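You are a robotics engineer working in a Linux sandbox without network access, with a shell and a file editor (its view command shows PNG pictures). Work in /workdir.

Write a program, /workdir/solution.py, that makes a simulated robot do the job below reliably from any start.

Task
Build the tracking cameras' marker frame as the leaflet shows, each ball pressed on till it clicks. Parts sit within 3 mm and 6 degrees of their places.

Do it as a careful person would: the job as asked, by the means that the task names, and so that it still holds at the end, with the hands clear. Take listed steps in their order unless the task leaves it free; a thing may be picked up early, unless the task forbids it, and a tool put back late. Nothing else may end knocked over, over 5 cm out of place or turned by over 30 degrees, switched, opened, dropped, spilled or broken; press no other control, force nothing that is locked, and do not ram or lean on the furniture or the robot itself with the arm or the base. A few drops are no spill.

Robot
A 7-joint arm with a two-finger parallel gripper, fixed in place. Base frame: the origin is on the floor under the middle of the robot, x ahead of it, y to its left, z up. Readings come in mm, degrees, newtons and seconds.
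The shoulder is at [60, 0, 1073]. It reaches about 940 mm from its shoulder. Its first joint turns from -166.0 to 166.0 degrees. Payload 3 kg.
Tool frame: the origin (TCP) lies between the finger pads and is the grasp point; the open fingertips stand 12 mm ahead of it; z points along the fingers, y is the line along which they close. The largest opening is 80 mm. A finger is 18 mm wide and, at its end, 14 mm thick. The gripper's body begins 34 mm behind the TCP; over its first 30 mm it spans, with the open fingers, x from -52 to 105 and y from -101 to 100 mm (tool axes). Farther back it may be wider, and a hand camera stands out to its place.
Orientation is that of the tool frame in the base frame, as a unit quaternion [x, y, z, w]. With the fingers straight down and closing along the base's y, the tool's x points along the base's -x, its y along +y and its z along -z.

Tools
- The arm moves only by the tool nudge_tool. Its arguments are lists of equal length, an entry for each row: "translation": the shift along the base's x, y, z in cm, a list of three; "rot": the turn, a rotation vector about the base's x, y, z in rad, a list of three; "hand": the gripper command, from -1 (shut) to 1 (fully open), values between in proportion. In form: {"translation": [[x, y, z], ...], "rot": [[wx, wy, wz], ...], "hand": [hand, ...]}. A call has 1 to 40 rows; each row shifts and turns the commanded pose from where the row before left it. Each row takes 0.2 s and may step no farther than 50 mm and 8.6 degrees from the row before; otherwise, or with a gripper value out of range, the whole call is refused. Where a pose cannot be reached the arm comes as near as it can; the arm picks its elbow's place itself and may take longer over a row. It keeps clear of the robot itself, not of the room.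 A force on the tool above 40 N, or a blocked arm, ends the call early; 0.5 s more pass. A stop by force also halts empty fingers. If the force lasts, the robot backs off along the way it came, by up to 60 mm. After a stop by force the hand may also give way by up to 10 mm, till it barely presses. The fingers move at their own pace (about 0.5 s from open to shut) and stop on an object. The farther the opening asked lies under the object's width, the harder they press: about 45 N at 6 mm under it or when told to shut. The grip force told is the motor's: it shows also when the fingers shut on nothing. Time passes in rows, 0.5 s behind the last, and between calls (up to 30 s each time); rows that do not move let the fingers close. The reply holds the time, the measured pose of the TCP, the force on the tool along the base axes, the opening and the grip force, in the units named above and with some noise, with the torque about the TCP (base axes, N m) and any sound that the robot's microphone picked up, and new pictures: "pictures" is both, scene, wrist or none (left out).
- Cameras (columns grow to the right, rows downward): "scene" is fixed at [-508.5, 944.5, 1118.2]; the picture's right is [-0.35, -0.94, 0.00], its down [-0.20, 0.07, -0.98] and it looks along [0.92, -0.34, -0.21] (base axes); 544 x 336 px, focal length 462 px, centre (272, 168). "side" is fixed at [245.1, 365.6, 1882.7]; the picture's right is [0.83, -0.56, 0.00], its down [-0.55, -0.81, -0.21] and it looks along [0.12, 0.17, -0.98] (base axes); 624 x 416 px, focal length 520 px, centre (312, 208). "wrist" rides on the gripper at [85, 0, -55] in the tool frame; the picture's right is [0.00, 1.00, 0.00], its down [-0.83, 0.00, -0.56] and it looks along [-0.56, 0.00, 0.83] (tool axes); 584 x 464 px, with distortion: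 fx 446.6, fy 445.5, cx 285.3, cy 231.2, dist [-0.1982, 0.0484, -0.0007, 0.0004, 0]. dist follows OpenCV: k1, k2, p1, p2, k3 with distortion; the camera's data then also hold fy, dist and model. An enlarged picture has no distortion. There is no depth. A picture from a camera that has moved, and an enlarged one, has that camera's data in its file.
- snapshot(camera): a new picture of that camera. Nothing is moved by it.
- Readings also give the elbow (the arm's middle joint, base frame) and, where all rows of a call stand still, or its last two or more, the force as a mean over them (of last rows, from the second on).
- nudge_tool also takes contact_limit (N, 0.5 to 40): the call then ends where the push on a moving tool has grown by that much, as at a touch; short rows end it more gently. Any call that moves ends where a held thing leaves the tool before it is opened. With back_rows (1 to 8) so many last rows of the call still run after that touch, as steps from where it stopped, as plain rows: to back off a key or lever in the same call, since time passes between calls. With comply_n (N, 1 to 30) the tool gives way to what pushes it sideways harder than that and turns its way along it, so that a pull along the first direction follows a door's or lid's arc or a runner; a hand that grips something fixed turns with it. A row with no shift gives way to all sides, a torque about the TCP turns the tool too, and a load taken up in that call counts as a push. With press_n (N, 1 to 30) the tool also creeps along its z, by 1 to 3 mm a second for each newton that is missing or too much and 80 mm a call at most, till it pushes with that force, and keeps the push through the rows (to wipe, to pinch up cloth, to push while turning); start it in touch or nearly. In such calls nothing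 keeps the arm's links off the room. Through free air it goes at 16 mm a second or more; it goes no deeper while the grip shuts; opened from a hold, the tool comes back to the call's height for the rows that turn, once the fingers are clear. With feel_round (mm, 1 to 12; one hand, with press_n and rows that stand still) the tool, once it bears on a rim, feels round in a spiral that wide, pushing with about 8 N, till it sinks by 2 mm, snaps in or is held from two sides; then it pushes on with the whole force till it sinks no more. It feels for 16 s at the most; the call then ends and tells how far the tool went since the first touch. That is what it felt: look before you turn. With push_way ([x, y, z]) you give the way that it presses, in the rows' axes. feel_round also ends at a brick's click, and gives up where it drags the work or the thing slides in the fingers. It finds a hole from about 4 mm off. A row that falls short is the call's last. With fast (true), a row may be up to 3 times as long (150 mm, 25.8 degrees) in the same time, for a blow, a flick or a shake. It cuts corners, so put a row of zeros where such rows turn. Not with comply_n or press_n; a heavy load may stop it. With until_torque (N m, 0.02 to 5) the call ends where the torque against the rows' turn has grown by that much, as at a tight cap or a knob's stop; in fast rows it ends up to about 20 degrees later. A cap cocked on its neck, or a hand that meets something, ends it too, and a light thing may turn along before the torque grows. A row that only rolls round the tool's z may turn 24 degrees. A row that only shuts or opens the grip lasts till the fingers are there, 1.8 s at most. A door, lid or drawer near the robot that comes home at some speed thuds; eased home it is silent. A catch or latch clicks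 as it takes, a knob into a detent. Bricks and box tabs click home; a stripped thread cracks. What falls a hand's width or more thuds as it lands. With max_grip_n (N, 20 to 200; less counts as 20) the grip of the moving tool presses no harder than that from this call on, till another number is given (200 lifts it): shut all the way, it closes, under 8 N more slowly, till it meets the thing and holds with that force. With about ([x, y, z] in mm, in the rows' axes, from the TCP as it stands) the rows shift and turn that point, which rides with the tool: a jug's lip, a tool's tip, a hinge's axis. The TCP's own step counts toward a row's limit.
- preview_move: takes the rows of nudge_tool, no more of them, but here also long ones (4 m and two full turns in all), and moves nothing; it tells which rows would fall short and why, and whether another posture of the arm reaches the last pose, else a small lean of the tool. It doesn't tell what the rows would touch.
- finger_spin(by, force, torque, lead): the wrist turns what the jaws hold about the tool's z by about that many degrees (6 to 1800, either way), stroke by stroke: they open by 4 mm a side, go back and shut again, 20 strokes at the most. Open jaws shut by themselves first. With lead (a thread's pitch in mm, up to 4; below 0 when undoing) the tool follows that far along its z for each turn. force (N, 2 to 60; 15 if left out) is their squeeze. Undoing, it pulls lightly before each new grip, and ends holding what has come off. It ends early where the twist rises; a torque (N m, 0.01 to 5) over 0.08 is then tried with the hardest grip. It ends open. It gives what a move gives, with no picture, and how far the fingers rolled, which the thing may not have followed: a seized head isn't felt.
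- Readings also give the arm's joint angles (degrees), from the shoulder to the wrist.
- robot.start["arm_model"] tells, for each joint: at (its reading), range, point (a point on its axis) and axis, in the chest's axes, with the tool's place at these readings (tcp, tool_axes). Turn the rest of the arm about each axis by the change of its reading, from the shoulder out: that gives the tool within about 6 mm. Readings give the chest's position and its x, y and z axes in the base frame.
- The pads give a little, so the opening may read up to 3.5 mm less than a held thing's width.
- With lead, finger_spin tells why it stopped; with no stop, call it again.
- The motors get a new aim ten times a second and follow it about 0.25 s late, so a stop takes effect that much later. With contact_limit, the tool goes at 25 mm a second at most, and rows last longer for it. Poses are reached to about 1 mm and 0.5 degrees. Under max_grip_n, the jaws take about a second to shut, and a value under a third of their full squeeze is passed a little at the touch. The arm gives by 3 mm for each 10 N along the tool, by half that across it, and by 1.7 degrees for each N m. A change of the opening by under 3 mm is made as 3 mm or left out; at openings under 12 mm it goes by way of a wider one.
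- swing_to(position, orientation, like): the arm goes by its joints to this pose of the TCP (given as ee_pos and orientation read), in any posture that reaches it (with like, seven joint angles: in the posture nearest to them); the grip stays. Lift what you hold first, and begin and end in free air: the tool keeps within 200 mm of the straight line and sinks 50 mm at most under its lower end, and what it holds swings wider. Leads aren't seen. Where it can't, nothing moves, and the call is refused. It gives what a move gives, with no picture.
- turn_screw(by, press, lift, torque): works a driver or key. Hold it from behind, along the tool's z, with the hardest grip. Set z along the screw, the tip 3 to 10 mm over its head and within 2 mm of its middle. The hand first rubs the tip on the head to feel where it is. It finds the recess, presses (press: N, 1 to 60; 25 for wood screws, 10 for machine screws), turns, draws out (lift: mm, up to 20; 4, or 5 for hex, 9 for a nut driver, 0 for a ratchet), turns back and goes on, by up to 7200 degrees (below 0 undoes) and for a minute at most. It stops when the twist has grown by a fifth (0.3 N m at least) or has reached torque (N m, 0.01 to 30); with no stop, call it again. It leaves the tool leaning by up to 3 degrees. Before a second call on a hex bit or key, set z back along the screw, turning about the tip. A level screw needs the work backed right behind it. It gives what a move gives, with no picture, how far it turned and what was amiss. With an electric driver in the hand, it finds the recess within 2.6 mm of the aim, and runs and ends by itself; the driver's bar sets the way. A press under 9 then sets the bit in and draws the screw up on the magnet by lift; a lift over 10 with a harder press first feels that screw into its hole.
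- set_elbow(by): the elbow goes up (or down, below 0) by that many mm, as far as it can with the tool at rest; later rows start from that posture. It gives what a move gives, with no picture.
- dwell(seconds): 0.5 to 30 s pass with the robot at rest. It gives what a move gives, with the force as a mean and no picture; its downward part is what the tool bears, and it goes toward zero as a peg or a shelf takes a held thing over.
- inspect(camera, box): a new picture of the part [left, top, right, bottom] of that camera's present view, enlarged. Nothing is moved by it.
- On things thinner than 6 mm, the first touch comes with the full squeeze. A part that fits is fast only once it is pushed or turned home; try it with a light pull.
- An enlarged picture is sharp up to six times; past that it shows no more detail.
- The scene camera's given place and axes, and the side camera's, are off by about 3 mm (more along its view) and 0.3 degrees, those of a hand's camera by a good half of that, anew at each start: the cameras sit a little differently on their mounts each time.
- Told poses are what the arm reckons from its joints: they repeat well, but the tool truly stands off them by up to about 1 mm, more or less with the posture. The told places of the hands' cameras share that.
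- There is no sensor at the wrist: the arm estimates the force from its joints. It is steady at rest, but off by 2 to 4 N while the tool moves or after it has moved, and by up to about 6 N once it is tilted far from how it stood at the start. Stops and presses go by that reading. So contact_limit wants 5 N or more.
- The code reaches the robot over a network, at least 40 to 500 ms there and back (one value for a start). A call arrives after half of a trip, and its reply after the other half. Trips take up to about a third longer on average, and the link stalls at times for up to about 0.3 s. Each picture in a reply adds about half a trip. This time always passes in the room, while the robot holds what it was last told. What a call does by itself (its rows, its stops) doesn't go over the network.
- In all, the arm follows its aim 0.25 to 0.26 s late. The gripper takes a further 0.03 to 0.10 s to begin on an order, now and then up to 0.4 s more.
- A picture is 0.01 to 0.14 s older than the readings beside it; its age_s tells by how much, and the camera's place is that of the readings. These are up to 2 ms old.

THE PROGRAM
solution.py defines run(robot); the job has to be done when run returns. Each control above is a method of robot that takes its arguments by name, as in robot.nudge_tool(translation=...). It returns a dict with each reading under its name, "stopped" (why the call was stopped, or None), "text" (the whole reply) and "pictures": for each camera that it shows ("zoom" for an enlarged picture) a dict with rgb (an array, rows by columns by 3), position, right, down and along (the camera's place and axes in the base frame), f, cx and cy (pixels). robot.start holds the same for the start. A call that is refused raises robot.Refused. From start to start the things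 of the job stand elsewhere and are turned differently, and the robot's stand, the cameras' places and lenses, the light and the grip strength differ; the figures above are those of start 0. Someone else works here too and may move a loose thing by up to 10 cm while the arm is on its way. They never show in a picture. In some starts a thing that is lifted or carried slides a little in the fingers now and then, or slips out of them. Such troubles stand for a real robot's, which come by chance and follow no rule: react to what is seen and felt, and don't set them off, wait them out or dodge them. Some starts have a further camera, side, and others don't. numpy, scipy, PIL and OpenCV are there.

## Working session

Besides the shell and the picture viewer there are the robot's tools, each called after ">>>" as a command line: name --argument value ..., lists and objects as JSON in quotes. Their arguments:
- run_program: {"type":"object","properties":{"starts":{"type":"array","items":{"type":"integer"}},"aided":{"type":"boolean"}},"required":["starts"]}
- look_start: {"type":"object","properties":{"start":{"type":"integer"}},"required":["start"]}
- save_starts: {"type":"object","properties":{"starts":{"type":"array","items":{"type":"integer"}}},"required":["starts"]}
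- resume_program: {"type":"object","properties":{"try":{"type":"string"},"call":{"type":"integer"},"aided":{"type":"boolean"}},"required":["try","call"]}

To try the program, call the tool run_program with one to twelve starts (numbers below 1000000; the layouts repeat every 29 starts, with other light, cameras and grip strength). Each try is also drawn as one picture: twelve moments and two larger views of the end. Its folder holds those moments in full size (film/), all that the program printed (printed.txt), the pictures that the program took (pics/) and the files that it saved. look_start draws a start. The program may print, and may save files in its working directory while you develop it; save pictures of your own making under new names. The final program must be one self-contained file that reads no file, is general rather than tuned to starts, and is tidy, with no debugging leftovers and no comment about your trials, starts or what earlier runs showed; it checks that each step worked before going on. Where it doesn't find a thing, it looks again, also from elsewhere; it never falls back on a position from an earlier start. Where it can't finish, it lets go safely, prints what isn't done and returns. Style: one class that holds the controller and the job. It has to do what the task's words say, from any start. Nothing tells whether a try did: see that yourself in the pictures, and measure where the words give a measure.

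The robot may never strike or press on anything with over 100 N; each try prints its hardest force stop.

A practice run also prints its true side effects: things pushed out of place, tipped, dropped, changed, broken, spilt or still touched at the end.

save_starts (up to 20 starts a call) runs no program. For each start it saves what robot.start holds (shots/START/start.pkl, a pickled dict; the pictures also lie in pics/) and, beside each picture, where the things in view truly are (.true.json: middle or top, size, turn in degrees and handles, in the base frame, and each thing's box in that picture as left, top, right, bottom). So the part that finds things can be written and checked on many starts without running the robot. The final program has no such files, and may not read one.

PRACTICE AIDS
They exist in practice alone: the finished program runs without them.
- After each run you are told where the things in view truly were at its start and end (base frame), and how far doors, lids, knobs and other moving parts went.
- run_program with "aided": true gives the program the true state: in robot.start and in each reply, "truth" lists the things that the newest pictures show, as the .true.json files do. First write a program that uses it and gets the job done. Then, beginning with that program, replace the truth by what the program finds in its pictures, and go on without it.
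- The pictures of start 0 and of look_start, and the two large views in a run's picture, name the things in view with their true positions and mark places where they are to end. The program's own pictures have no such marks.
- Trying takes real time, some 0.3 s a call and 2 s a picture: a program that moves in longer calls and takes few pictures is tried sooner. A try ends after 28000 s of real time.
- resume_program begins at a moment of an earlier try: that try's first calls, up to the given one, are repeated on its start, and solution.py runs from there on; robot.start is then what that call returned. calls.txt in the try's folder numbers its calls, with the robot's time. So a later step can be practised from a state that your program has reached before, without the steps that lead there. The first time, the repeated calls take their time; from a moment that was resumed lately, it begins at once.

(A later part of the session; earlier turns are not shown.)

```bash
cd /workdir && ls && wc -l src/* && cat build.sh && cat src/a_head.py src/b_vision.py
```

```text
__pycache__
build.sh
dev
mont.py
ov.py
pics
plan.py
runs
shots
solution.py
src
start0
tmp
  156 src/a_head.py
  206 src/b_vision.py
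  188 src/c_survey.py
  109 src/d_kin.py
   95 src/e_parts.py
  618 src/f_job.py
 1372 total
#!/bin/bash
cd /workdir; cat src/[a-f]_*.py > solution.py
[ "$1" = final ] || cat dev/hook.py >> solution.py
python -m py_compile solution.py && wc -l solution.py
"""Builds the tracking cameras' marker frame as its leaflet shows.

Lengths are in mm, angles in degrees; poses are 4 x 4 matrices in the base frame.
A part's origin lies on its underside: in the middle, or for an arm at the tip of
its dovetail, with x running to its hole.
"""
from collections import namedtuple

import cv2
import numpy as np
from scipy.spatial import ConvexHull
from scipy.spatial.transform import Rotation

UP = np.array([0.0, 0.0, 1.0])
FLAT = np.array([1.0, 1.0, 0.0])

Piece = namedtuple("Piece", "points planes tone")
View = namedtuple("View", "image valid camera focal centre")


def unit(v):
    return v / np.linalg.norm(v, axis=-1, keepdims=True)


def dot(a, b):
    return (a * b).sum(-1, keepdims=True)


def wrap(angle):
    return (angle + 180.0) % 360.0 - 180.0


def heading(angle):
    a = np.radians(angle)
    return np.stack([np.cos(a), np.sin(a), 0.0 * a], -1)


def make_pose(position=(0, 0, 0), turn=(0, 0, 0)):
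    """A pose from a position and a rotation vector."""
    pose = np.eye(4)
    pose[:3, :3] = cv2.Rodrigues(np.radians(np.array(turn, float)))[0]
    pose[:3, 3] = position
    return pose


def level(position, yaw=0.0):
    return make_pose(position, (0, 0, yaw))


def hand_pose(position, yaw, tilt=0.0):
    """Fingers down, the camera towards yaw and raised by tilt."""
    return level(position, yaw) @ make_pose(turn=(180, 0, 0)) @ make_pose(turn=(0, tilt, 0))


def shifted(pose, shift):
    return make_pose(shift) @ pose


def place(pose, points):
    return np.asarray(points, float) @ pose[:3, :3].T + pose[:3, 3]


def yaw_of(pose):
    return np.degrees(np.arctan2(pose[1, 0], pose[0, 0]))


def turn_between(a, b):
    return Rotation.from_matrix(b[:3, :3] @ a[:3, :3].T).as_rotvec(degrees=True)


def lattice(*axes):
    return np.stack(np.meshgrid(*axes, indexing="ij"), -1).reshape(-1, len(axes)).astype(float)


def solid(points, tone=None):
    planes = np.unique(ConvexHull(points).equations.round(4), axis=0)
    return Piece(np.asarray(points, float), planes, tone)


def ring(radius, height, x=0.0, y=0.0):
    return radius * heading(np.arange(0, 360, 7.5)) + [x, y, height]


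def turned(profile, tone=None):
    return solid(np.vstack([ring(radius, height) for radius, height in profile]), tone)


def bar(sections, height, tone, bevel=0.3):
    """A bevelled bar along x, from its sections (x, half width) at both ends."""
    (x0, w0), (x1, w1) = sections
    return solid([(x, side * w, z)
                  for z, cut in ((0, bevel), (bevel, 0), (height - bevel, 0), (height, bevel))
                  for x, w in ((x0 + cut, w0 - cut), (x1 - cut, w1 - cut))
                  for side in (-1, 1)], tone)


def mark(radius, x, y, height, tone):
    return Piece(ring(radius, height, x, y), None, tone)


THICKNESS = 20.0
HOLDER_HEIGHT = 22.0
SPIGOT = 16.0
STUD = 6.0
BALL_CENTRE = 18.5
ARM_LENGTH = {"red arm": 166.0, "green arm": 126.0}
POST_LENGTH = {"blue post": 117.0, "green post": 87.0, "red post": 62.0}
BALLS = ("first ball", "second ball", "third ball")
HOLE_FROM_END = 14.0


def arm_model(name):
    length, tone = ARM_LENGTH[name], name.split()[0]
    return [bar([(0, 12.0), (17, 6.7)], THICKNESS, tone), bar([(17, 13), (length, 13)], THICKNESS, tone),
            mark(6.4, length - HOLE_FROM_END, 0, THICKNESS, "not " + tone)]


def post_model(name):
    top = POST_LENGTH[name] - STUD
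    return [turned([(8.4, SPIGOT - 0.3), (8.4, top - 1), (7.4, top)], name.split()[0]),
            turned([(6, 0), (6, SPIGOT)]), turned([(3, top), (3, top + STUD)])]


def ball_model():
    profile = [(12.5 * np.cos(a), BALL_CENTRE + 12.5 * np.sin(a)) for a in np.radians(np.arange(-85, 90, 10))]
    return [turned(profile, "grey"), turned([(7.2, 0), (7.2, 8.5)], "dark")]


MODELS = {
    "block": [bar([(-40, 40), (40, 40)], THICKNESS, "dark"), mark(6.4, 0, 0, THICKNESS, "hole"),
              mark(6, 28, -25, THICKNESS, "red"), mark(6, -25, 28, THICKNESS, "green")],
    "holder": [bar([(-80, 55), (80, 55)], HOLDER_HEIGHT, "wood"), mark(6.4, 55, 30, HOLDER_HEIGHT, "hole")],
    "leaflet": [solid(lattice((-210, 210), (0, 310), (-3, 0)))],
    **{name: arm_model(name) for name in ARM_LENGTH},
    **{name: post_model(name) for name in POST_LENGTH},
    **{name: ball_model() for name in BALLS},
}

# Weights of R, G and B that come out higher on a piece than around it.
TONES = {"red": (1, -0.5, -0.5), "green": (-0.5, 1, -0.5), "blue": (-0.5, -0.5, 1),
         "wood": (1, 0, -1), "dark": (-0.25, -0.25, -0.25), "hole": (-0.33, -0.33, -0.33)}
TONES.update({"not " + tone: tuple(-w for w in weights) for tone, weights in TONES.items()})

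FINGER = np.vstack([lattice((-9.5, 9.5), (0, 14), (-9, 12)), lattice((-11, 11), (16, 27), (-34, -26))])

BOUNDS = {name: np.array([f(np.vstack([piece.points for piece in pieces]), 0) for f in (np.min, np.max)])
          for name, pieces in MODELS.items()}


def middle_of(name, pose):
    return place(pose, BOUNDS[name].mean(0))


def corners_of(name, pose):
    return place(pose, lattice(*BOUNDS[name].T))


def project(view, points, camera=None):
    """The pixels and depths of points."""
    camera = view.camera if camera is None else camera
    local = (points - camera[:3, 3]) @ camera[:3, :3]
    depth = np.maximum(local[..., 2], 1.0)
    return local[..., :2] / depth[..., None] * view.focal + view.centre, depth


def sample(image, pixels):
    pixels = pixels.astype(np.float32)
    return cv2.remap(image, pixels[..., 0], pixels[..., 1], cv2.INTER_LINEAR)


def entry(piece, pose, eye, points, margin):
    """How far beyond each point its line of sight enters the piece; inf where it misses."""
    inverse = np.linalg.inv(pose)
    eye, points = place(inverse, eye), place(inverse, points)
    rate = unit(points - eye) @ piece.planes[:, :3].T
    crossing = (margin - piece.planes[:, 3] - points @ piece.planes[:, :3].T) / np.where(rate == 0, 1e-9, rate)
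    enter = np.where(rate < 0, crossing, -np.inf).max(1)
    leave = np.where(rate >= 0, crossing, np.inf).min(1)
    return np.where(enter < leave, enter, np.inf)


def outline(view, piece, pose):
    """Evenly spaced points of a piece's silhouette, with their outward normals in the picture."""
    pixels, depth = project(view, place(pose, piece.points))
    if depth.min() < 20:
        return np.zeros((0, 3)), np.zeros((0, 2))
    hull = cv2.convexHull(pixels.astype(np.float32), returnPoints=False).ravel()
    hull = np.append(hull, hull[0])
    sides = np.diff(pixels[hull], axis=0)
    lengths = np.linalg.norm(sides, axis=1) + 1e-9
    ends = np.cumsum(lengths)
    stops = np.arange(0.5, ends[-1], max(2.5, 1.2 * view.focal / depth.mean()))
    side = np.searchsorted(ends, stops)
    back = ((ends[side] - stops) / lengths[side])[:, None]
    points = piece.points[hull[side]] * back + piece.points[hull[side + 1]] * (1 - back)
    normals = sides[side, ::-1] * [1, -1] / lengths[side, None]
    return points, normals * np.sign(dot(normals, pixels[hull[side]] - pixels.mean(0)))


def contours(view, name, pose, others):
    """The edges of a part that a view should show: (tone, points in the part, normals)."""
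    eye = view.camera[:3, 3]
    found = []
    for piece in MODELS[name]:
        if piece.tone is None or (piece.planes is None and pose[:3, 2] @ unit(eye - pose[:3, 3]) < 0.3):
            continue
        points, normals = outline(view, piece, pose)
        if not len(points):
            continue
        spots = place(pose, points)
        keep = sample(view.valid, project(view, spots)[0][None])[0] > 0.99
        if not keep.any():
            continue
        for other, other_pose in {**others, name: pose}.items():
            if np.linalg.norm(middle_of(other, other_pose) - spots.mean(0)) > 260:
                continue
            for cover in MODELS[other]:
                if cover.planes is None or cover is piece or (other == name and piece.planes is None):
                    continue
                beyond = entry(cover, other_pose, eye, spots, 0.8)
                keep &= np.isinf(beyond) if cover.tone == piece.tone != "dark" else beyond > -3
        if keep.any():
            found.append((piece.tone, points[keep], normals[keep]))
    return found


def outline_size(view, name, pose, others):
    return sum(len(points) for _, points, _ in contours(view, name, pose, others))


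def contrast(tone, step):
    """How well a colour step from outside to inside suits a tone; any step suits grey."""
    return np.linalg.norm(step, axis=-1) / 2 if tone == "grey" else step @ np.array(TONES[tone])


def find_edges(view, tone, spots, normals, reach):
    """The strongest fall of a tone along each normal: its offset in pixels and its height."""
    pixels, depth = project(view, spots)
    span = int(np.clip(reach * view.focal / depth.mean(), 2.5, 40) * 2)
    steps = np.arange(-span - 3, span + 4) / 2
    lines = pixels[:, None] + steps[None, :, None] * normals[:, None]
    across = normals[:, None, ::-1] * [1, -1]
    profile = sum(sample(view.image, lines + k * across) for k in (-1.5, 0, 1.5)) / 3
    fall = contrast(tone, profile[:, :-4] - profile[:, 4:])
    best = np.argmax(fall[:, 1:-1], axis=1) + 1
    before, peak, after = (fall[np.arange(len(fall)), best + k] for k in (-1, 0, 1))
    fine = np.clip((after - before) / (2 * np.maximum(2 * peak - before - after, 1e-6)), -0.5, 0.5)
    return steps[best + 2] + fine / 2, np.where(peak >= np.maximum(before, after), peak, 0.0)


def search(name, pose, views, others, reach, turn):
    """The level shift and turn of a part that lays its outline best on the pictures' edges."""
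    step = reach / 7
    moves = lattice(np.arange(-7, 8) * step, np.arange(-7, 8) * step, np.linspace(-turn, turn, 7 if turn else 1))
    middle = middle_of(name, pose)
    score = -1e-3 * np.linalg.norm(moves, axis=1)
    for view in views:
        scale = view.focal / project(view, middle)[1]
        blur = max(0.6 * step * scale, 0.7)
        image = cv2.GaussianBlur(view.image, (0, 0), blur)
        for tone, points, normals in contours(view, name, pose, others):
            spots = place(pose, points)
            swing = np.cross(UP, spots - middle) * np.radians(moves[:, 2])[:, None, None]
            pixels = project(view, spots + swing + (moves * FLAT)[:, None])[0]
            fall = contrast(tone, sample(image, pixels - blur * normals) - sample(image, pixels + blur * normals))
            score += (np.tanh(fall / 0.12) * sample(view.valid, pixels)).sum(1)
    move = moves[np.argmax(score)]
    return level(middle + move * FLAT, move[2]) @ shifted(pose, -middle)


def fit(name, pose, views, others, slack, reach=2.0, pivot=(0, 0, 0), camera_slack=(0,) * 6):
    """Fits a part's outline to the edges in the views.

    slack tells how far the pose may be off along and about its own axes, camera_slack the
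    same for the camera's mount. Gives the pose, the share of the outline that the pictures
    bear out, and the correction of the mount.
    """
    spread = np.array([*slack, *camera_slack], float)
    free = np.flatnonzero(spread)
    to_pivot, from_pivot = make_pose(pivot), make_pose(-np.array(pivot, float))

    def state(x):
        x = x * spread
        return pose @ to_pivot @ make_pose(x[:3], x[3:6]) @ from_pivot, make_pose(x[6:9], x[9:])

    def misses(x):
        part, mount = state(x)
        return np.concatenate([(dot(project(view, place(part, points), view.camera @ mount)[0], normals)[:, 0]
                                - seen) * size for view, points, normals, seen, size in matches])

    x = np.zeros(12)
    for span in (reach, 0.6 * reach, 1.0, 0.7):
        part, mount = state(x)
        matches, heights, grain = [], [], []
        for view in views:
            moved = view._replace(camera=view.camera @ mount)
            for tone, points, normals in contours(moved, name, part, others):
                pixels, depth = project(moved, place(part, points))
                offset, height = find_edges(moved, tone, place(part, points), normals, span)
                matches.append((view, points, normals, dot(pixels, normals)[:, 0] + offset, depth / view.focal))
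                heights.append(height)
                grain.append(np.maximum(0.5 * depth / view.focal, 0.15))
        if sum(map(len, heights)) < 8:
            return pose, 0.0, np.eye(4)
        heights, grain = np.concatenate(heights), np.concatenate(grain)
        trust = np.clip((heights - 0.02) / 0.06, 0, 1)
        for width in np.array([1.0, 0.5, 0.3, 0.2, 0.2]) * span:
            miss = misses(x)
            weight = trust / (1 + (miss / np.maximum(width, grain)) ** 2) ** 2 / (2 * grain) ** 2
            slopes = np.stack([(misses(x + 1e-3 * np.eye(12)[k]) - miss) / 1e-3 for k in free], 1)
            x[free] -= np.linalg.solve(slopes.T * weight @ slopes + np.eye(len(free)),
                                       slopes.T @ (weight * miss) + x[free])
    part, mount = state(x)
    return part, float(np.mean((np.abs(misses(x)) < 2.5 * grain) & (heights > 0.03))), mount


def undistorted(picture):
    """A picture as a pinhole camera would take it: image, valid pixels, focal length, centre."""
    image = picture["rgb"].astype(np.float32)
    valid = np.zeros(image.shape[:2], np.float32)
    valid[3:-3, 3:-3] = 1
    focal, centre = picture["f"], np.array([picture["cx"], picture["cy"]])
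    if "dist" in picture:
        lens = np.array([[focal, 0, centre[0]], [0, picture["fy"], centre[1]], [0, 0, 1]])
        centre = centre + [40, 25]
        pinhole = np.array([[focal, 0, centre[0]], [0, focal, centre[1]], [0, 0, 1]])
        size = (image.shape[1] + 80, image.shape[0] + 50)
        maps = cv2.initUndistortRectifyMap(lens, np.array(picture["dist"], float), None, pinhole, size, cv2.CV_32FC1)
        image = cv2.remap(image, *maps, cv2.INTER_CUBIC, borderMode=cv2.BORDER_REPLICATE)
        valid = cv2.remap(valid, *maps, cv2.INTER_NEAREST)
    return image, valid, focal, centre


def without(view, points, margin):
    """The view with the hull of some points, and a margin round it, left out."""
    pixels, depth = project(view, points)
    hull = cv2.convexHull(np.clip(pixels, -8000, 8000).astype(np.int32))
    valid = cv2.fillConvexPoly(view.valid.copy(), hull, 0)
    width = int(np.clip(2 * margin * view.focal / np.median(depth), 1, 200))
    return view._replace(valid=cv2.polylines(valid, [hull], True, 0, width))


def camera_pose(picture):
    pose = make_pose(picture["position"])
    axes = np.column_stack([picture["right"], picture["down"], picture["along"]])
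    pose[:3, :3] = Rotation.from_matrix(axes).as_matrix()
    return pose


def table_colour(pictures):
    pixels = np.vstack([picture["rgb"][:330:4, ::4].reshape(-1, 3) for picture in pictures]).astype(np.float32)
    return np.median(pixels[pixels.sum(1) >= np.percentile(pixels.sum(1), 70)], 0)


def make_view(picture, tool, opening, white, mount):
    """A wrist picture, balanced so that the table is white, with the fingers left out."""
    image, valid, focal, centre = undistorted(picture)
    view = View(cv2.GaussianBlur(image / white, (0, 0), 0.6), valid, camera_pose(picture) @ mount, focal, centre)
    for side in (1, -1):
        view = without(view, place(tool, (FINGER + [0, opening / 2, 0]) * [1, side, 1]), 2.5)
    return view
```

```bash
cd /workdir && cat src/c_survey.py src/d_kin.py src/e_parts.py
```

```text
CELL = 3.0
CLASSES = ("red", "green", "blue", "wood", "dark")

# Coloured patches of the leaflet's drawing "from above", by their corners.
LEAFLET_PRINT = {"red": ((112, 38), (188, 50)), "green": ((84, 66), (96, 118)), "dark": ((71, 25), (109, 63))}

Chart = namedtuple("Chart", "origin cells")


def classify(view):
    """How red, green, blue, wooden and dark each pixel is, from 0 to 1."""
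    red, green, blue = cv2.split(view.image)
    top = np.maximum(view.image.max(2), 0.15)
    return np.clip(np.dstack([
        (red - green - 1.2 * np.maximum(green - blue, 0)) / top * 5 - 0.3,
        (green - np.maximum(red, blue)) / top * 7 - 0.3,
        (blue - np.maximum(red, green)) / top * 6 - 0.5,
        np.minimum(red - green, green - blue) / top * 8 - 0.6,
        (0.8 - top) * 4 - 3 * (top - view.image.min(2)) / top]), 0, 1)


def from_above(view, image, origin, shape, height, cell=CELL):
    """An image laid out on a level grid, and where the view holds it."""
    x, y = np.meshgrid(*(origin[k] + cell * np.arange(shape[1 - k], dtype=np.float32) for k in (0, 1)))
    pixels = project(view, np.dstack([x, y, np.full_like(x, height)]))[0]
    return sample(image, pixels), sample(view.valid, pixels) > 0.99


def covered_area(views, height, cell=CELL):
    """Origin and shape of a grid that holds what the views look at."""
    spots = []
    for view in views:
        eye, along = view.camera[:3, 3], view.camera[:3, 2]
        distance = (height - eye[2]) / along[2]
        spots += [(eye + along * distance)[:2] + side * 0.62 * distance for side in (-1, 1)]
    origin = np.min(spots, 0)
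    return origin, tuple(((np.max(spots, 0) - origin) / cell).astype(int)[::-1])


def find_table_height(views):
    """The height at which the coloured parts fall together in neighbouring views."""
    colours = [classify(view)[..., :4].sum(2) for view in views]
    details = [cv2.GaussianBlur(c, (0, 0), 2.5) - cv2.GaussianBlur(c, (0, 0), 8) for c in colours]
    heights = np.arange(560.0, 980.0, 6.0)
    agreement = np.zeros(len(heights))
    for k in range(len(views) - 1):
        area = covered_area(views[k:k + 1], heights.mean(), 6.0)
        for n, height in enumerate(heights):
            (a, seen_a), (b, seen_b) = (from_above(views[i], details[i], *area, height, 6.0) for i in (k, k + 1))
            agreement[n] += (a * b)[seen_a & seen_b].sum()
    best = int(np.clip(np.argmax(agreement), 1, len(heights) - 2))
    curve = np.polyfit(heights[best - 1:best + 2], agreement[best - 1:best + 2], 2)
    return -curve[1] / (2 * curve[0]) - THICKNESS


def triangulate(views):
    """Points of print and texture that neighbouring views share."""
    sift, matcher = cv2.SIFT_create(contrastThreshold=0.025), cv2.BFMatcher()
    features = [sift.detectAndCompute(np.clip(view.image.mean(2) * 190, 0, 255).astype(np.uint8),
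                                      view.valid.astype(np.uint8)) for view in views]
    found = [np.zeros((0, 3))]
    for k in range(len(views) - 1):
        (keys_a, codes_a), (keys_b, codes_b) = features[k:k + 2]
        if min(len(keys_a), len(keys_b)) < 2:
            continue
        pairs = np.array([[keys_a[m.queryIdx].pt, keys_b[m.trainIdx].pt] for m, second in
                          matcher.knnMatch(codes_a, codes_b, k=2) if m.distance < 0.85 * second.distance])
        if not len(pairs):
            continue
        eyes = [view.camera[:3, 3] for view in views[k:k + 2]]
        rays = [unit(np.column_stack([(pairs[:, i] - view.centre) / view.focal, np.ones(len(pairs))]))
                @ view.camera[:3, :3].T for i, view in enumerate(views[k:k + 2])]
        normal = np.cross(*rays)
        lengths = dot(np.cross(eyes[1] - eyes[0], rays[1]), normal) / dot(normal, normal)
        meet = (np.abs(unit(normal) @ (eyes[1] - eyes[0])) < 3.0) & (lengths[:, 0] > 150)
        found.append((eyes[0] + rays[0] * lengths)[meet])
    return np.vstack(found)


def find_leaflet(views, table):
    """The leaflet's pose, from the leaning plane that most raised points lie in, or None."""
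    points = triangulate(views)
    points = points[(points[:, 2] > table + 32) & (points[:, 2] < table + 290)]
    if len(points) < 15:
        return None
    a, b, c = points[np.random.default_rng(0).integers(len(points), size=(3, 1500))]
    normals = unit(np.cross(b - a, c - a) + 1e-6)
    near = np.abs(normals @ points.T - dot(normals, a)) < 6
    near[(np.abs(normals[:, 2]) > 0.7) | (np.abs(normals[:, 2]) < 0.3)] = False
    points = points[near[np.argmax(near.sum(1))]]
    if len(points) < 15:
        return None
    apart = np.linalg.norm(points[:, None] - points, axis=2)
    points = points[(apart < 45).sum(1) >= min(4, (apart < 45).sum(1).max())]
    middle = points.mean(0)
    normal = np.linalg.svd(points - middle, full_matrices=False)[2][2]
    normal *= np.sign(normal[2])
    along = unit(np.cross(UP, normal))
    rise = np.cross(normal, along)
    foot = middle + rise * (table - middle[2]) / rise[2]
    pose = make_pose(foot)
    pose[:3, :3] = np.column_stack([along, rise, normal])
    shifts = lattice(np.arange(-300, 300, 3), np.arange(-20, 21, 4), [0])
    score = 0
    for tone, corners in LEAFLET_PRINT.items():
        spots = place(pose, shifts[:, None] + lattice(*np.linspace(*corners, 6).T, [0]))
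        pixels = [project(view, spots)[0] for view in views]
        seen = np.array([sample(view.valid, p) for view, p in zip(views, pixels)])
        shown = np.array([sample(classify(view), p)[..., CLASSES.index(tone)] for view, p in zip(views, pixels)])
        score = score + ((seen * shown).sum(0) / (seen.sum(0) + 0.1)).mean(1) / len(LEAFLET_PRINT)
    return shifted(pose, along * shifts[np.argmax(score), 0]) if score.max() > 0.5 else None


def stamp(mask, origin, points, value=1):
    """Fills the ground plan of some points into a grid."""
    hull = cv2.convexHull(((points[:, :2] - origin) / CELL * 8).astype(np.int32))
    return cv2.fillConvexPoly(mask, hull, value, shift=3)


def grown(mask, distance):
    return cv2.distanceTransform((mask == 0).astype(np.uint8), cv2.DIST_L2, 5) * CELL <= distance


def guesses(name, rest, views, classes, count=3):
    """Likely poses of a part that lies as in the pose rest, from its colours seen from above."""
    pieces = [piece for piece in MODELS[name] if piece.tone in CLASSES]
    tones = {piece.tone for piece in pieces}
    body = place(rest, pieces[0].points)
    standing = np.ptp(body[:, 2]) > 30
    height = body[:, 2].mean() if standing else body[:, 2].max()
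    origin, shape = covered_area(views, height)
    layers = [from_above(view, image, origin, shape, height) for view, image in zip(views, classes)]
    mosaic = sum(image * seen[..., None] for image, seen in layers) / (sum(seen for _, seen in layers)[..., None] + 0.1)
    mosaic = mosaic.astype(np.float32)
    middle = middle_of(name, rest) * FLAT
    half = int(np.linalg.norm((corners_of(name, rest) - middle)[:, :2], axis=1).max() / CELL) + 7
    best, best_yaw = np.full(shape, -9.0), np.zeros(shape)
    for yaw in np.arange(0, 1 if standing else 360 if len(tones) > 1 else 180, 7.5):
        pose = level((0, 0, 0), yaw) @ shifted(rest, -middle)
        score = np.zeros(shape)
        for tone in tones:
            inside = np.zeros((2 * half + 1,) * 2, np.uint8)
            for piece in pieces:
                if piece.tone == tone:
                    stamp(inside, -half * CELL, place(pose, piece.points))
            around = grown(inside, 16) & ~grown(inside, 5)
            kernel = inside / inside.sum() - around / around.sum()
            score += cv2.filter2D(mosaic[..., CLASSES.index(tone)], -1, kernel) / len(tones)
        best_yaw[score > best] = yaw
        best = np.maximum(best, score)
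    poses = []
    for _ in range(count):
        row, column = np.unravel_index(np.argmax(best), shape)
        if best[row, column] < 0.15:
            break
        spot = [*(origin + CELL * np.array([column, row])), 0]
        poses += [level(spot, best_yaw[row, column] + flip) @ shifted(rest, -middle)
                  for flip in ((0,) if standing else (0, 180))]
        cv2.circle(best, (int(column), int(row)), int(30 / CELL), -9.0, -1)
    return poses


def find_ground(views, table, parts):
    """The bare table and what loose parts cover of it, as a chart of the distance to its border."""
    origin, shape = covered_area(views, table)
    roughness = np.full(shape, np.inf)
    for view in views:
        smooth = np.log(cv2.GaussianBlur(view.image, (0, 0), 1.2) + 0.1)
        slope = np.hypot(*(cv2.Sobel(smooth, -1, k, 1 - k) / 8 for k in (0, 1))).max(2)
        slope, seen = from_above(view, cv2.dilate(slope, np.ones((5, 5))), origin, shape, table)
        roughness = np.minimum(roughness, np.where(seen, slope, np.inf))
    taken, fixed = np.zeros((2, *shape), np.uint8)
    for name, pose in parts.items():
        stamp(fixed if name in ("holder", "leaflet") else taken, origin, corners_of(name, pose))
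    labels = cv2.connectedComponents((~grown(roughness > 0.022, 8)).astype(np.uint8))[1]
    votes = np.bincount(labels[grown(taken, 70)], minlength=2)
    ground = grown(labels == np.argmax(votes[1:]) + 1, 9)
    hidden = ~grown(~grown(ground | grown(taken, 4), 35), 35) & grown(taken, 45)
    free = (ground | hidden) & (fixed == 0)
    return Chart(origin, cv2.distanceTransform(free.astype(np.uint8), cv2.DIST_L2, 5) * CELL)


def lookup(chart, points):
    index = np.rint((points[..., :2] - chart.origin) / CELL).astype(int)
    inside = ((index >= 0) & (index < chart.cells.shape[::-1])).all(-1)
    return np.where(inside, chart.cells[index[..., 1] * inside, index[..., 0] * inside], 0.0)


UPPER_ARM, FOREARM, ELBOW_OFFSET, WRIST_OFFSET, HAND_LENGTH = 316.0, 384.0, 82.5, 88.0, 207.0
JOINT_LOW = np.array([-100.0, -94.0, -150.0, 30.0, -150.0, 12.0, -198.0])
JOINT_HIGH = np.array([100.0, 94.0, 150.0, 165.0, 150.0, 165.0, 108.0])
SWIVELS = np.array([0.0, -20.0, 20.0, -38.0, 38.0, -55.0, 55.0])


def joint_angles(tools, shoulder, swivels):
    """The joint angles for each tool pose and each swivel of the elbow, and the reach to spare."""
    def angle(a, b, axis):
        return np.arctan2(dot(np.cross(a, b), axis), dot(a, b))

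    upper, lower = np.hypot(UPPER_ARM, ELBOW_OFFSET), np.hypot(FOREARM, ELBOW_OFFSET)
    crank = np.arctan2(ELBOW_OFFSET, [UPPER_ARM, FOREARM])
    swivels = np.radians(swivels)[:, None]
    x, z = tools[:, None, :3, 0], tools[:, None, :3, 2]
    flange = tools[:, None, :3, 3] - HAND_LENGTH * z - shoulder
    offset = unit(flange * FLAT - dot(flange * FLAT, z) * z)
    for _ in range(10):
        wrist = flange - WRIST_OFFSET * offset
        span = np.sqrt(dot(wrist, wrist))
        out = wrist / span
        lift = unit(UP - out[..., 2:] * out)
        lift = lift * np.cos(swivels) + np.cross(out, lift) * np.sin(swivels)
        bend = np.arccos(np.clip((span ** 2 - upper ** 2 - lower ** 2) / (2 * upper * lower), -1, 1))
        rise = np.arctan2(lower * np.sin(bend), upper + lower * np.cos(bend)) + crank[0]
        elbow = bend + crank.sum()
        forearm = out * np.cos(rise - elbow) + lift * np.sin(rise - elbow)
        wanted = unit(forearm - dot(forearm, z) * z)
        settled = np.linalg.norm(wanted - offset, axis=-1) < 0.03
        offset = unit(offset + wanted + 1e-9)
    arm, hinge = out * np.cos(rise) + lift * np.sin(rise), np.cross(lift, out)
    ahead = np.where(dot(arm * FLAT, out) < 0, -1.0, 1.0)
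    base = np.arctan2(ahead * arm[..., 1:2], ahead * arm[..., :1])
    joints = np.degrees(np.concatenate([
        base, ahead * np.arccos(arm[..., 2:]), angle(heading(np.degrees(base[..., 0]) + 90), hinge, arm), elbow,
        angle(hinge, np.cross(forearm, z), forearm), np.arccos(dot(forearm, z)), angle(-offset, x, z)], -1))
    joints[..., 6] = wrap(joints[..., 6] + 45) - 45
    return joints, np.where(settled, upper + lower - span[..., 0], -1.0)


def postures(tools, shoulder, swivels=SWIVELS):
    """The easiest posture for each tool pose, and its strain: inf where there is none."""
    joints, spare = joint_angles(np.reshape(tools, (-1, 4, 4)), shoulder, swivels)
    room = np.minimum(joints - JOINT_LOW, JOINT_HIGH - joints)
    strain = ((swivels / 45) ** 2 + (np.maximum(1 - room[..., 5:] / 20, 0) ** 2).sum(-1)
              + 1.5 * np.maximum(1 - spare / 45, 0) ** 2)
    strain = np.where((room.min(-1) > 0) & (spare > 5), strain, np.inf)
    return joints[np.arange(len(joints)), strain.argmin(1)], strain.min(1)


def tool_poses(joints, model, chest):
    """The tool's poses for rows of joint angles."""
    poses = np.tile(make_pose(chest), (len(joints), 1, 1))
    for axis, point, turns in zip(model["axis"], np.array(model["point"]), (joints - model["at"]).T):
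        link = np.tile(np.eye(4), (len(joints), 1, 1))
        link[:, :3, :3] = Rotation.from_rotvec(np.outer(turns, unit(np.array(axis))), degrees=True).as_matrix()
        link[:, :3, 3] = point - link[:, :3, :3] @ point
        poses = poses @ link
    tool = make_pose(model["tcp"])
    tool[:3, :3] = Rotation.from_matrix(np.transpose(model["tool_axes"])).as_matrix()
    return poses @ tool


def between(a, b, step):
    """At most 40 poses that lead straight from a to b."""
    shift, turn = b[:3, 3] - a[:3, 3], turn_between(a, b)
    count = min(int(max(np.linalg.norm(shift) / step, np.linalg.norm(turn) / min(step / 2, 7.5))) + 1, 40)
    return [make_pose(a[:3, 3] + t * shift, t * turn) @ shifted(a, -a[:3, 3]) for t in np.arange(1, count + 1) / count]


def hand_boxes(opening):
    """Boxes round the fingers, the gripper, its camera and the wrist, in the tool frame."""
    half = opening / 2
    return np.array([
        [(-9.5, half, -9), (9.5, half + 14.5, 12)], [(-9.5, -half - 14.5, -9), (9.5, -half, 12)],
        [(-11, half + 2, -34), (11, half + 27, -9)], [(-11, -half - 27, -34), (11, -half - 2, -9)],
        [(-34, -102, -110), (34, 102, -34)], [(-53, -65, -70), (-34, 65, -34)], [(34, -26, -110), (108, 26, -34)],
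        [(-80, -70, -260), (70, 70, -66)]])


def cloud(name):
    """Points on and in a part, for telling what touches it."""
    spacing = 20 if name == "leaflet" else 11
    return lattice(*(np.linspace(low, high, int((high - low) / spacing) + 2) for low, high in BOUNDS[name].T))


CLOUDS = {name: cloud(name) for name in MODELS}


def gaps(frames, boxes, points):
    """For each frame, the distance from its boxes to the nearest of the points."""
    nearest = np.full(len(frames), np.inf)
    middle = points.mean(0)
    reach = np.linalg.norm(np.abs(boxes).max(1), axis=1).max() + np.linalg.norm(points - middle, axis=1).max() + 40
    close = np.flatnonzero(np.linalg.norm(frames[:, :3, 3] - middle, axis=1) < reach)
    for rows in np.array_split(close, len(close) // 300 + 1):
        local = ((points - frames[rows, None, :3, 3]) @ frames[rows, :3, :3]).astype(np.float32)
        for low, high in boxes.astype(np.float32):
            outside = np.maximum(np.maximum(low - local, local - high), 0)
            nearest[rows] = np.minimum(nearest[rows], np.einsum("npk,npk->np", outside, outside).min(1, initial=np.inf))
    return np.sqrt(nearest)


def lowest(frames, boxes):
    """For each frame, the height of the lowest corner of its boxes."""
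    corners = np.vstack([lattice(*box.T) for box in boxes])
    return (frames[:, 2, :3] @ corners.T).min(1) + frames[:, 2, 3]



Kind = namedtuple("Kind", "width opening depth")
Plan = namedtuple("Plan", "cost grip way")

# Each part with the one that carries it, in the leaflet's order.
BASES = {"red arm": "block", "green arm": "block",
         "blue post": "block", "green post": "green arm", "red post": "red arm",
         **dict(zip(BALLS, POST_LENGTH))}
SEATS = {"red arm": level((24.3, 0, 0)), "green arm": level((0, 24.3, 0), 90),
         **{post: level((ARM_LENGTH.get(BASES[post], HOLE_FROM_END) - HOLE_FROM_END, 0, THICKNESS - SPIGOT))
            for post in POST_LENGTH},
         **{ball: level((0, 0, POST_LENGTH[BASES[ball]] - STUD)) for ball in BALLS}}
HOLDER_SLOTS = {"post": [(x, y, HOLDER_HEIGHT - SPIGOT) for x in (-55, 0, 55) for y in (-30, 30)],
                "ball": [(x, y, HOLDER_HEIGHT) for x in (-55, 0, 55) for y in (-30, 30)]}

KINDS = {"block": Kind(width=46, opening=62, depth=0), "arm": Kind(width=26, opening=44, depth=THICKNESS),
         "post": Kind(width=17, opening=36, depth=SPIGOT), "ball": Kind(width=23, opening=44, depth=STUD)}
MARGINS = {"leaflet": 14.0, "red post": 7.0}
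BLOCKED = 6.0
FINGERTIP = np.array([-8.0, 0.0, 11.0])

# Where a part is tried beside the aim, one after the other, till it goes in.
OFFSETS = [(0, 0), (0, 0), (0.7, 0), (0.3, 0.5), (0.3, -0.5), (-0.7, 0), (1.4, 0), (0.5, 1.0), (0.5, -1.0),
           (-0.6, 0.7), (-0.6, -0.7), (-1.4, 0), (2.1, 0)]


def kind_of(name):
    return name.split()[-1]


def is_round(name):
    return kind_of(name) in ("post", "ball")


def opening_for(name):
    return KINDS[kind_of(name)].opening


def footprint(name):
    return CLOUDS[name][CLOUDS[name][:, 2] == 0][::2]


def place_all(poses, points):
    return points @ np.swapaxes(poses[..., :3, :3], -1, -2) + poses[..., None, :3, 3]


def levels(rows, height):
    """Level poses from rows of x, y and yaw."""
    poses = np.tile(level((0, 0, height)), (len(rows), 1, 1))
    poses[:, :2, 3], poses[:, :3, 0], poses[:, :3, 1] = rows[:, :2], heading(rows[:, 2]), heading(rows[:, 2] + 90)
    return poses


def slide_way(start, goal, count):
    first = np.array([*start[:2, 3], yaw_of(start)])
    change = np.array([*(goal - start)[:2, 3], wrap(yaw_of(goal) - first[2])])
    return levels(np.linspace(first, first + change, count), start[2, 3])


def spun(name, pose):
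    """The poses of a part that cannot be told from the given one."""
    return pose @ levels(lattice([0], [0], np.arange(0, 360, 15 if is_round(name) else 360)), 0)


def grips_of(name, anyhow=False):
    """The tool's poses on a part, and their costs. Unless anyhow, the camera sees the end that goes in."""
    if name == "block":
        options = [(hand_pose(36 * heading(45) + 15 * UP, yaw, tilt), tilt / 30) for yaw in (45, 225) for tilt in (0, 18)]
    elif name in ARM_LENGTH:
        stations = np.linspace(32, ARM_LENGTH[name] - 16, 6) if anyhow else (42, 54, 66)
        options = [(hand_pose((x, 0, 16), yaw, tilt), abs(x - 60) / 60 + abs(tilt - 10) / 40)
                   for x in stations for yaw in (180, 0)[:1 + anyhow] for tilt in (-10, 0, 10, 22)]
    else:
        height = POST_LENGTH[name] - 20 if name in POST_LENGTH else BALL_CENTRE + 0.5
        options = [(hand_pose((0, 0, height), 0, tilt), abs(tilt - 10) / 25) for tilt in (0, 10, 20, 30)]
    return tuple(map(np.array, zip(*options)))


def clouds_of(parts, *left_out):
    return {name: place(pose, CLOUDS[name]) for name, pose in parts.items() if name not in left_out}


def completed(parts):
    """The parts as they will stand once the frame is built on the block."""
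    parts = dict(parts)
    for name, base in BASES.items():
        parts[name] = parts[base] @ SEATS[name]
    return parts


def swept(frames, boxes):
    """Points that fill the boxes in all of the frames."""
    points = np.vstack([lattice(*(np.linspace(a, b, int((b - a) / 15) + 2) for a, b in box.T)) for box in boxes])
    return np.unique(np.rint(np.vstack([place(frame, points) for frame in frames]) / 12), axis=0) * 12
```

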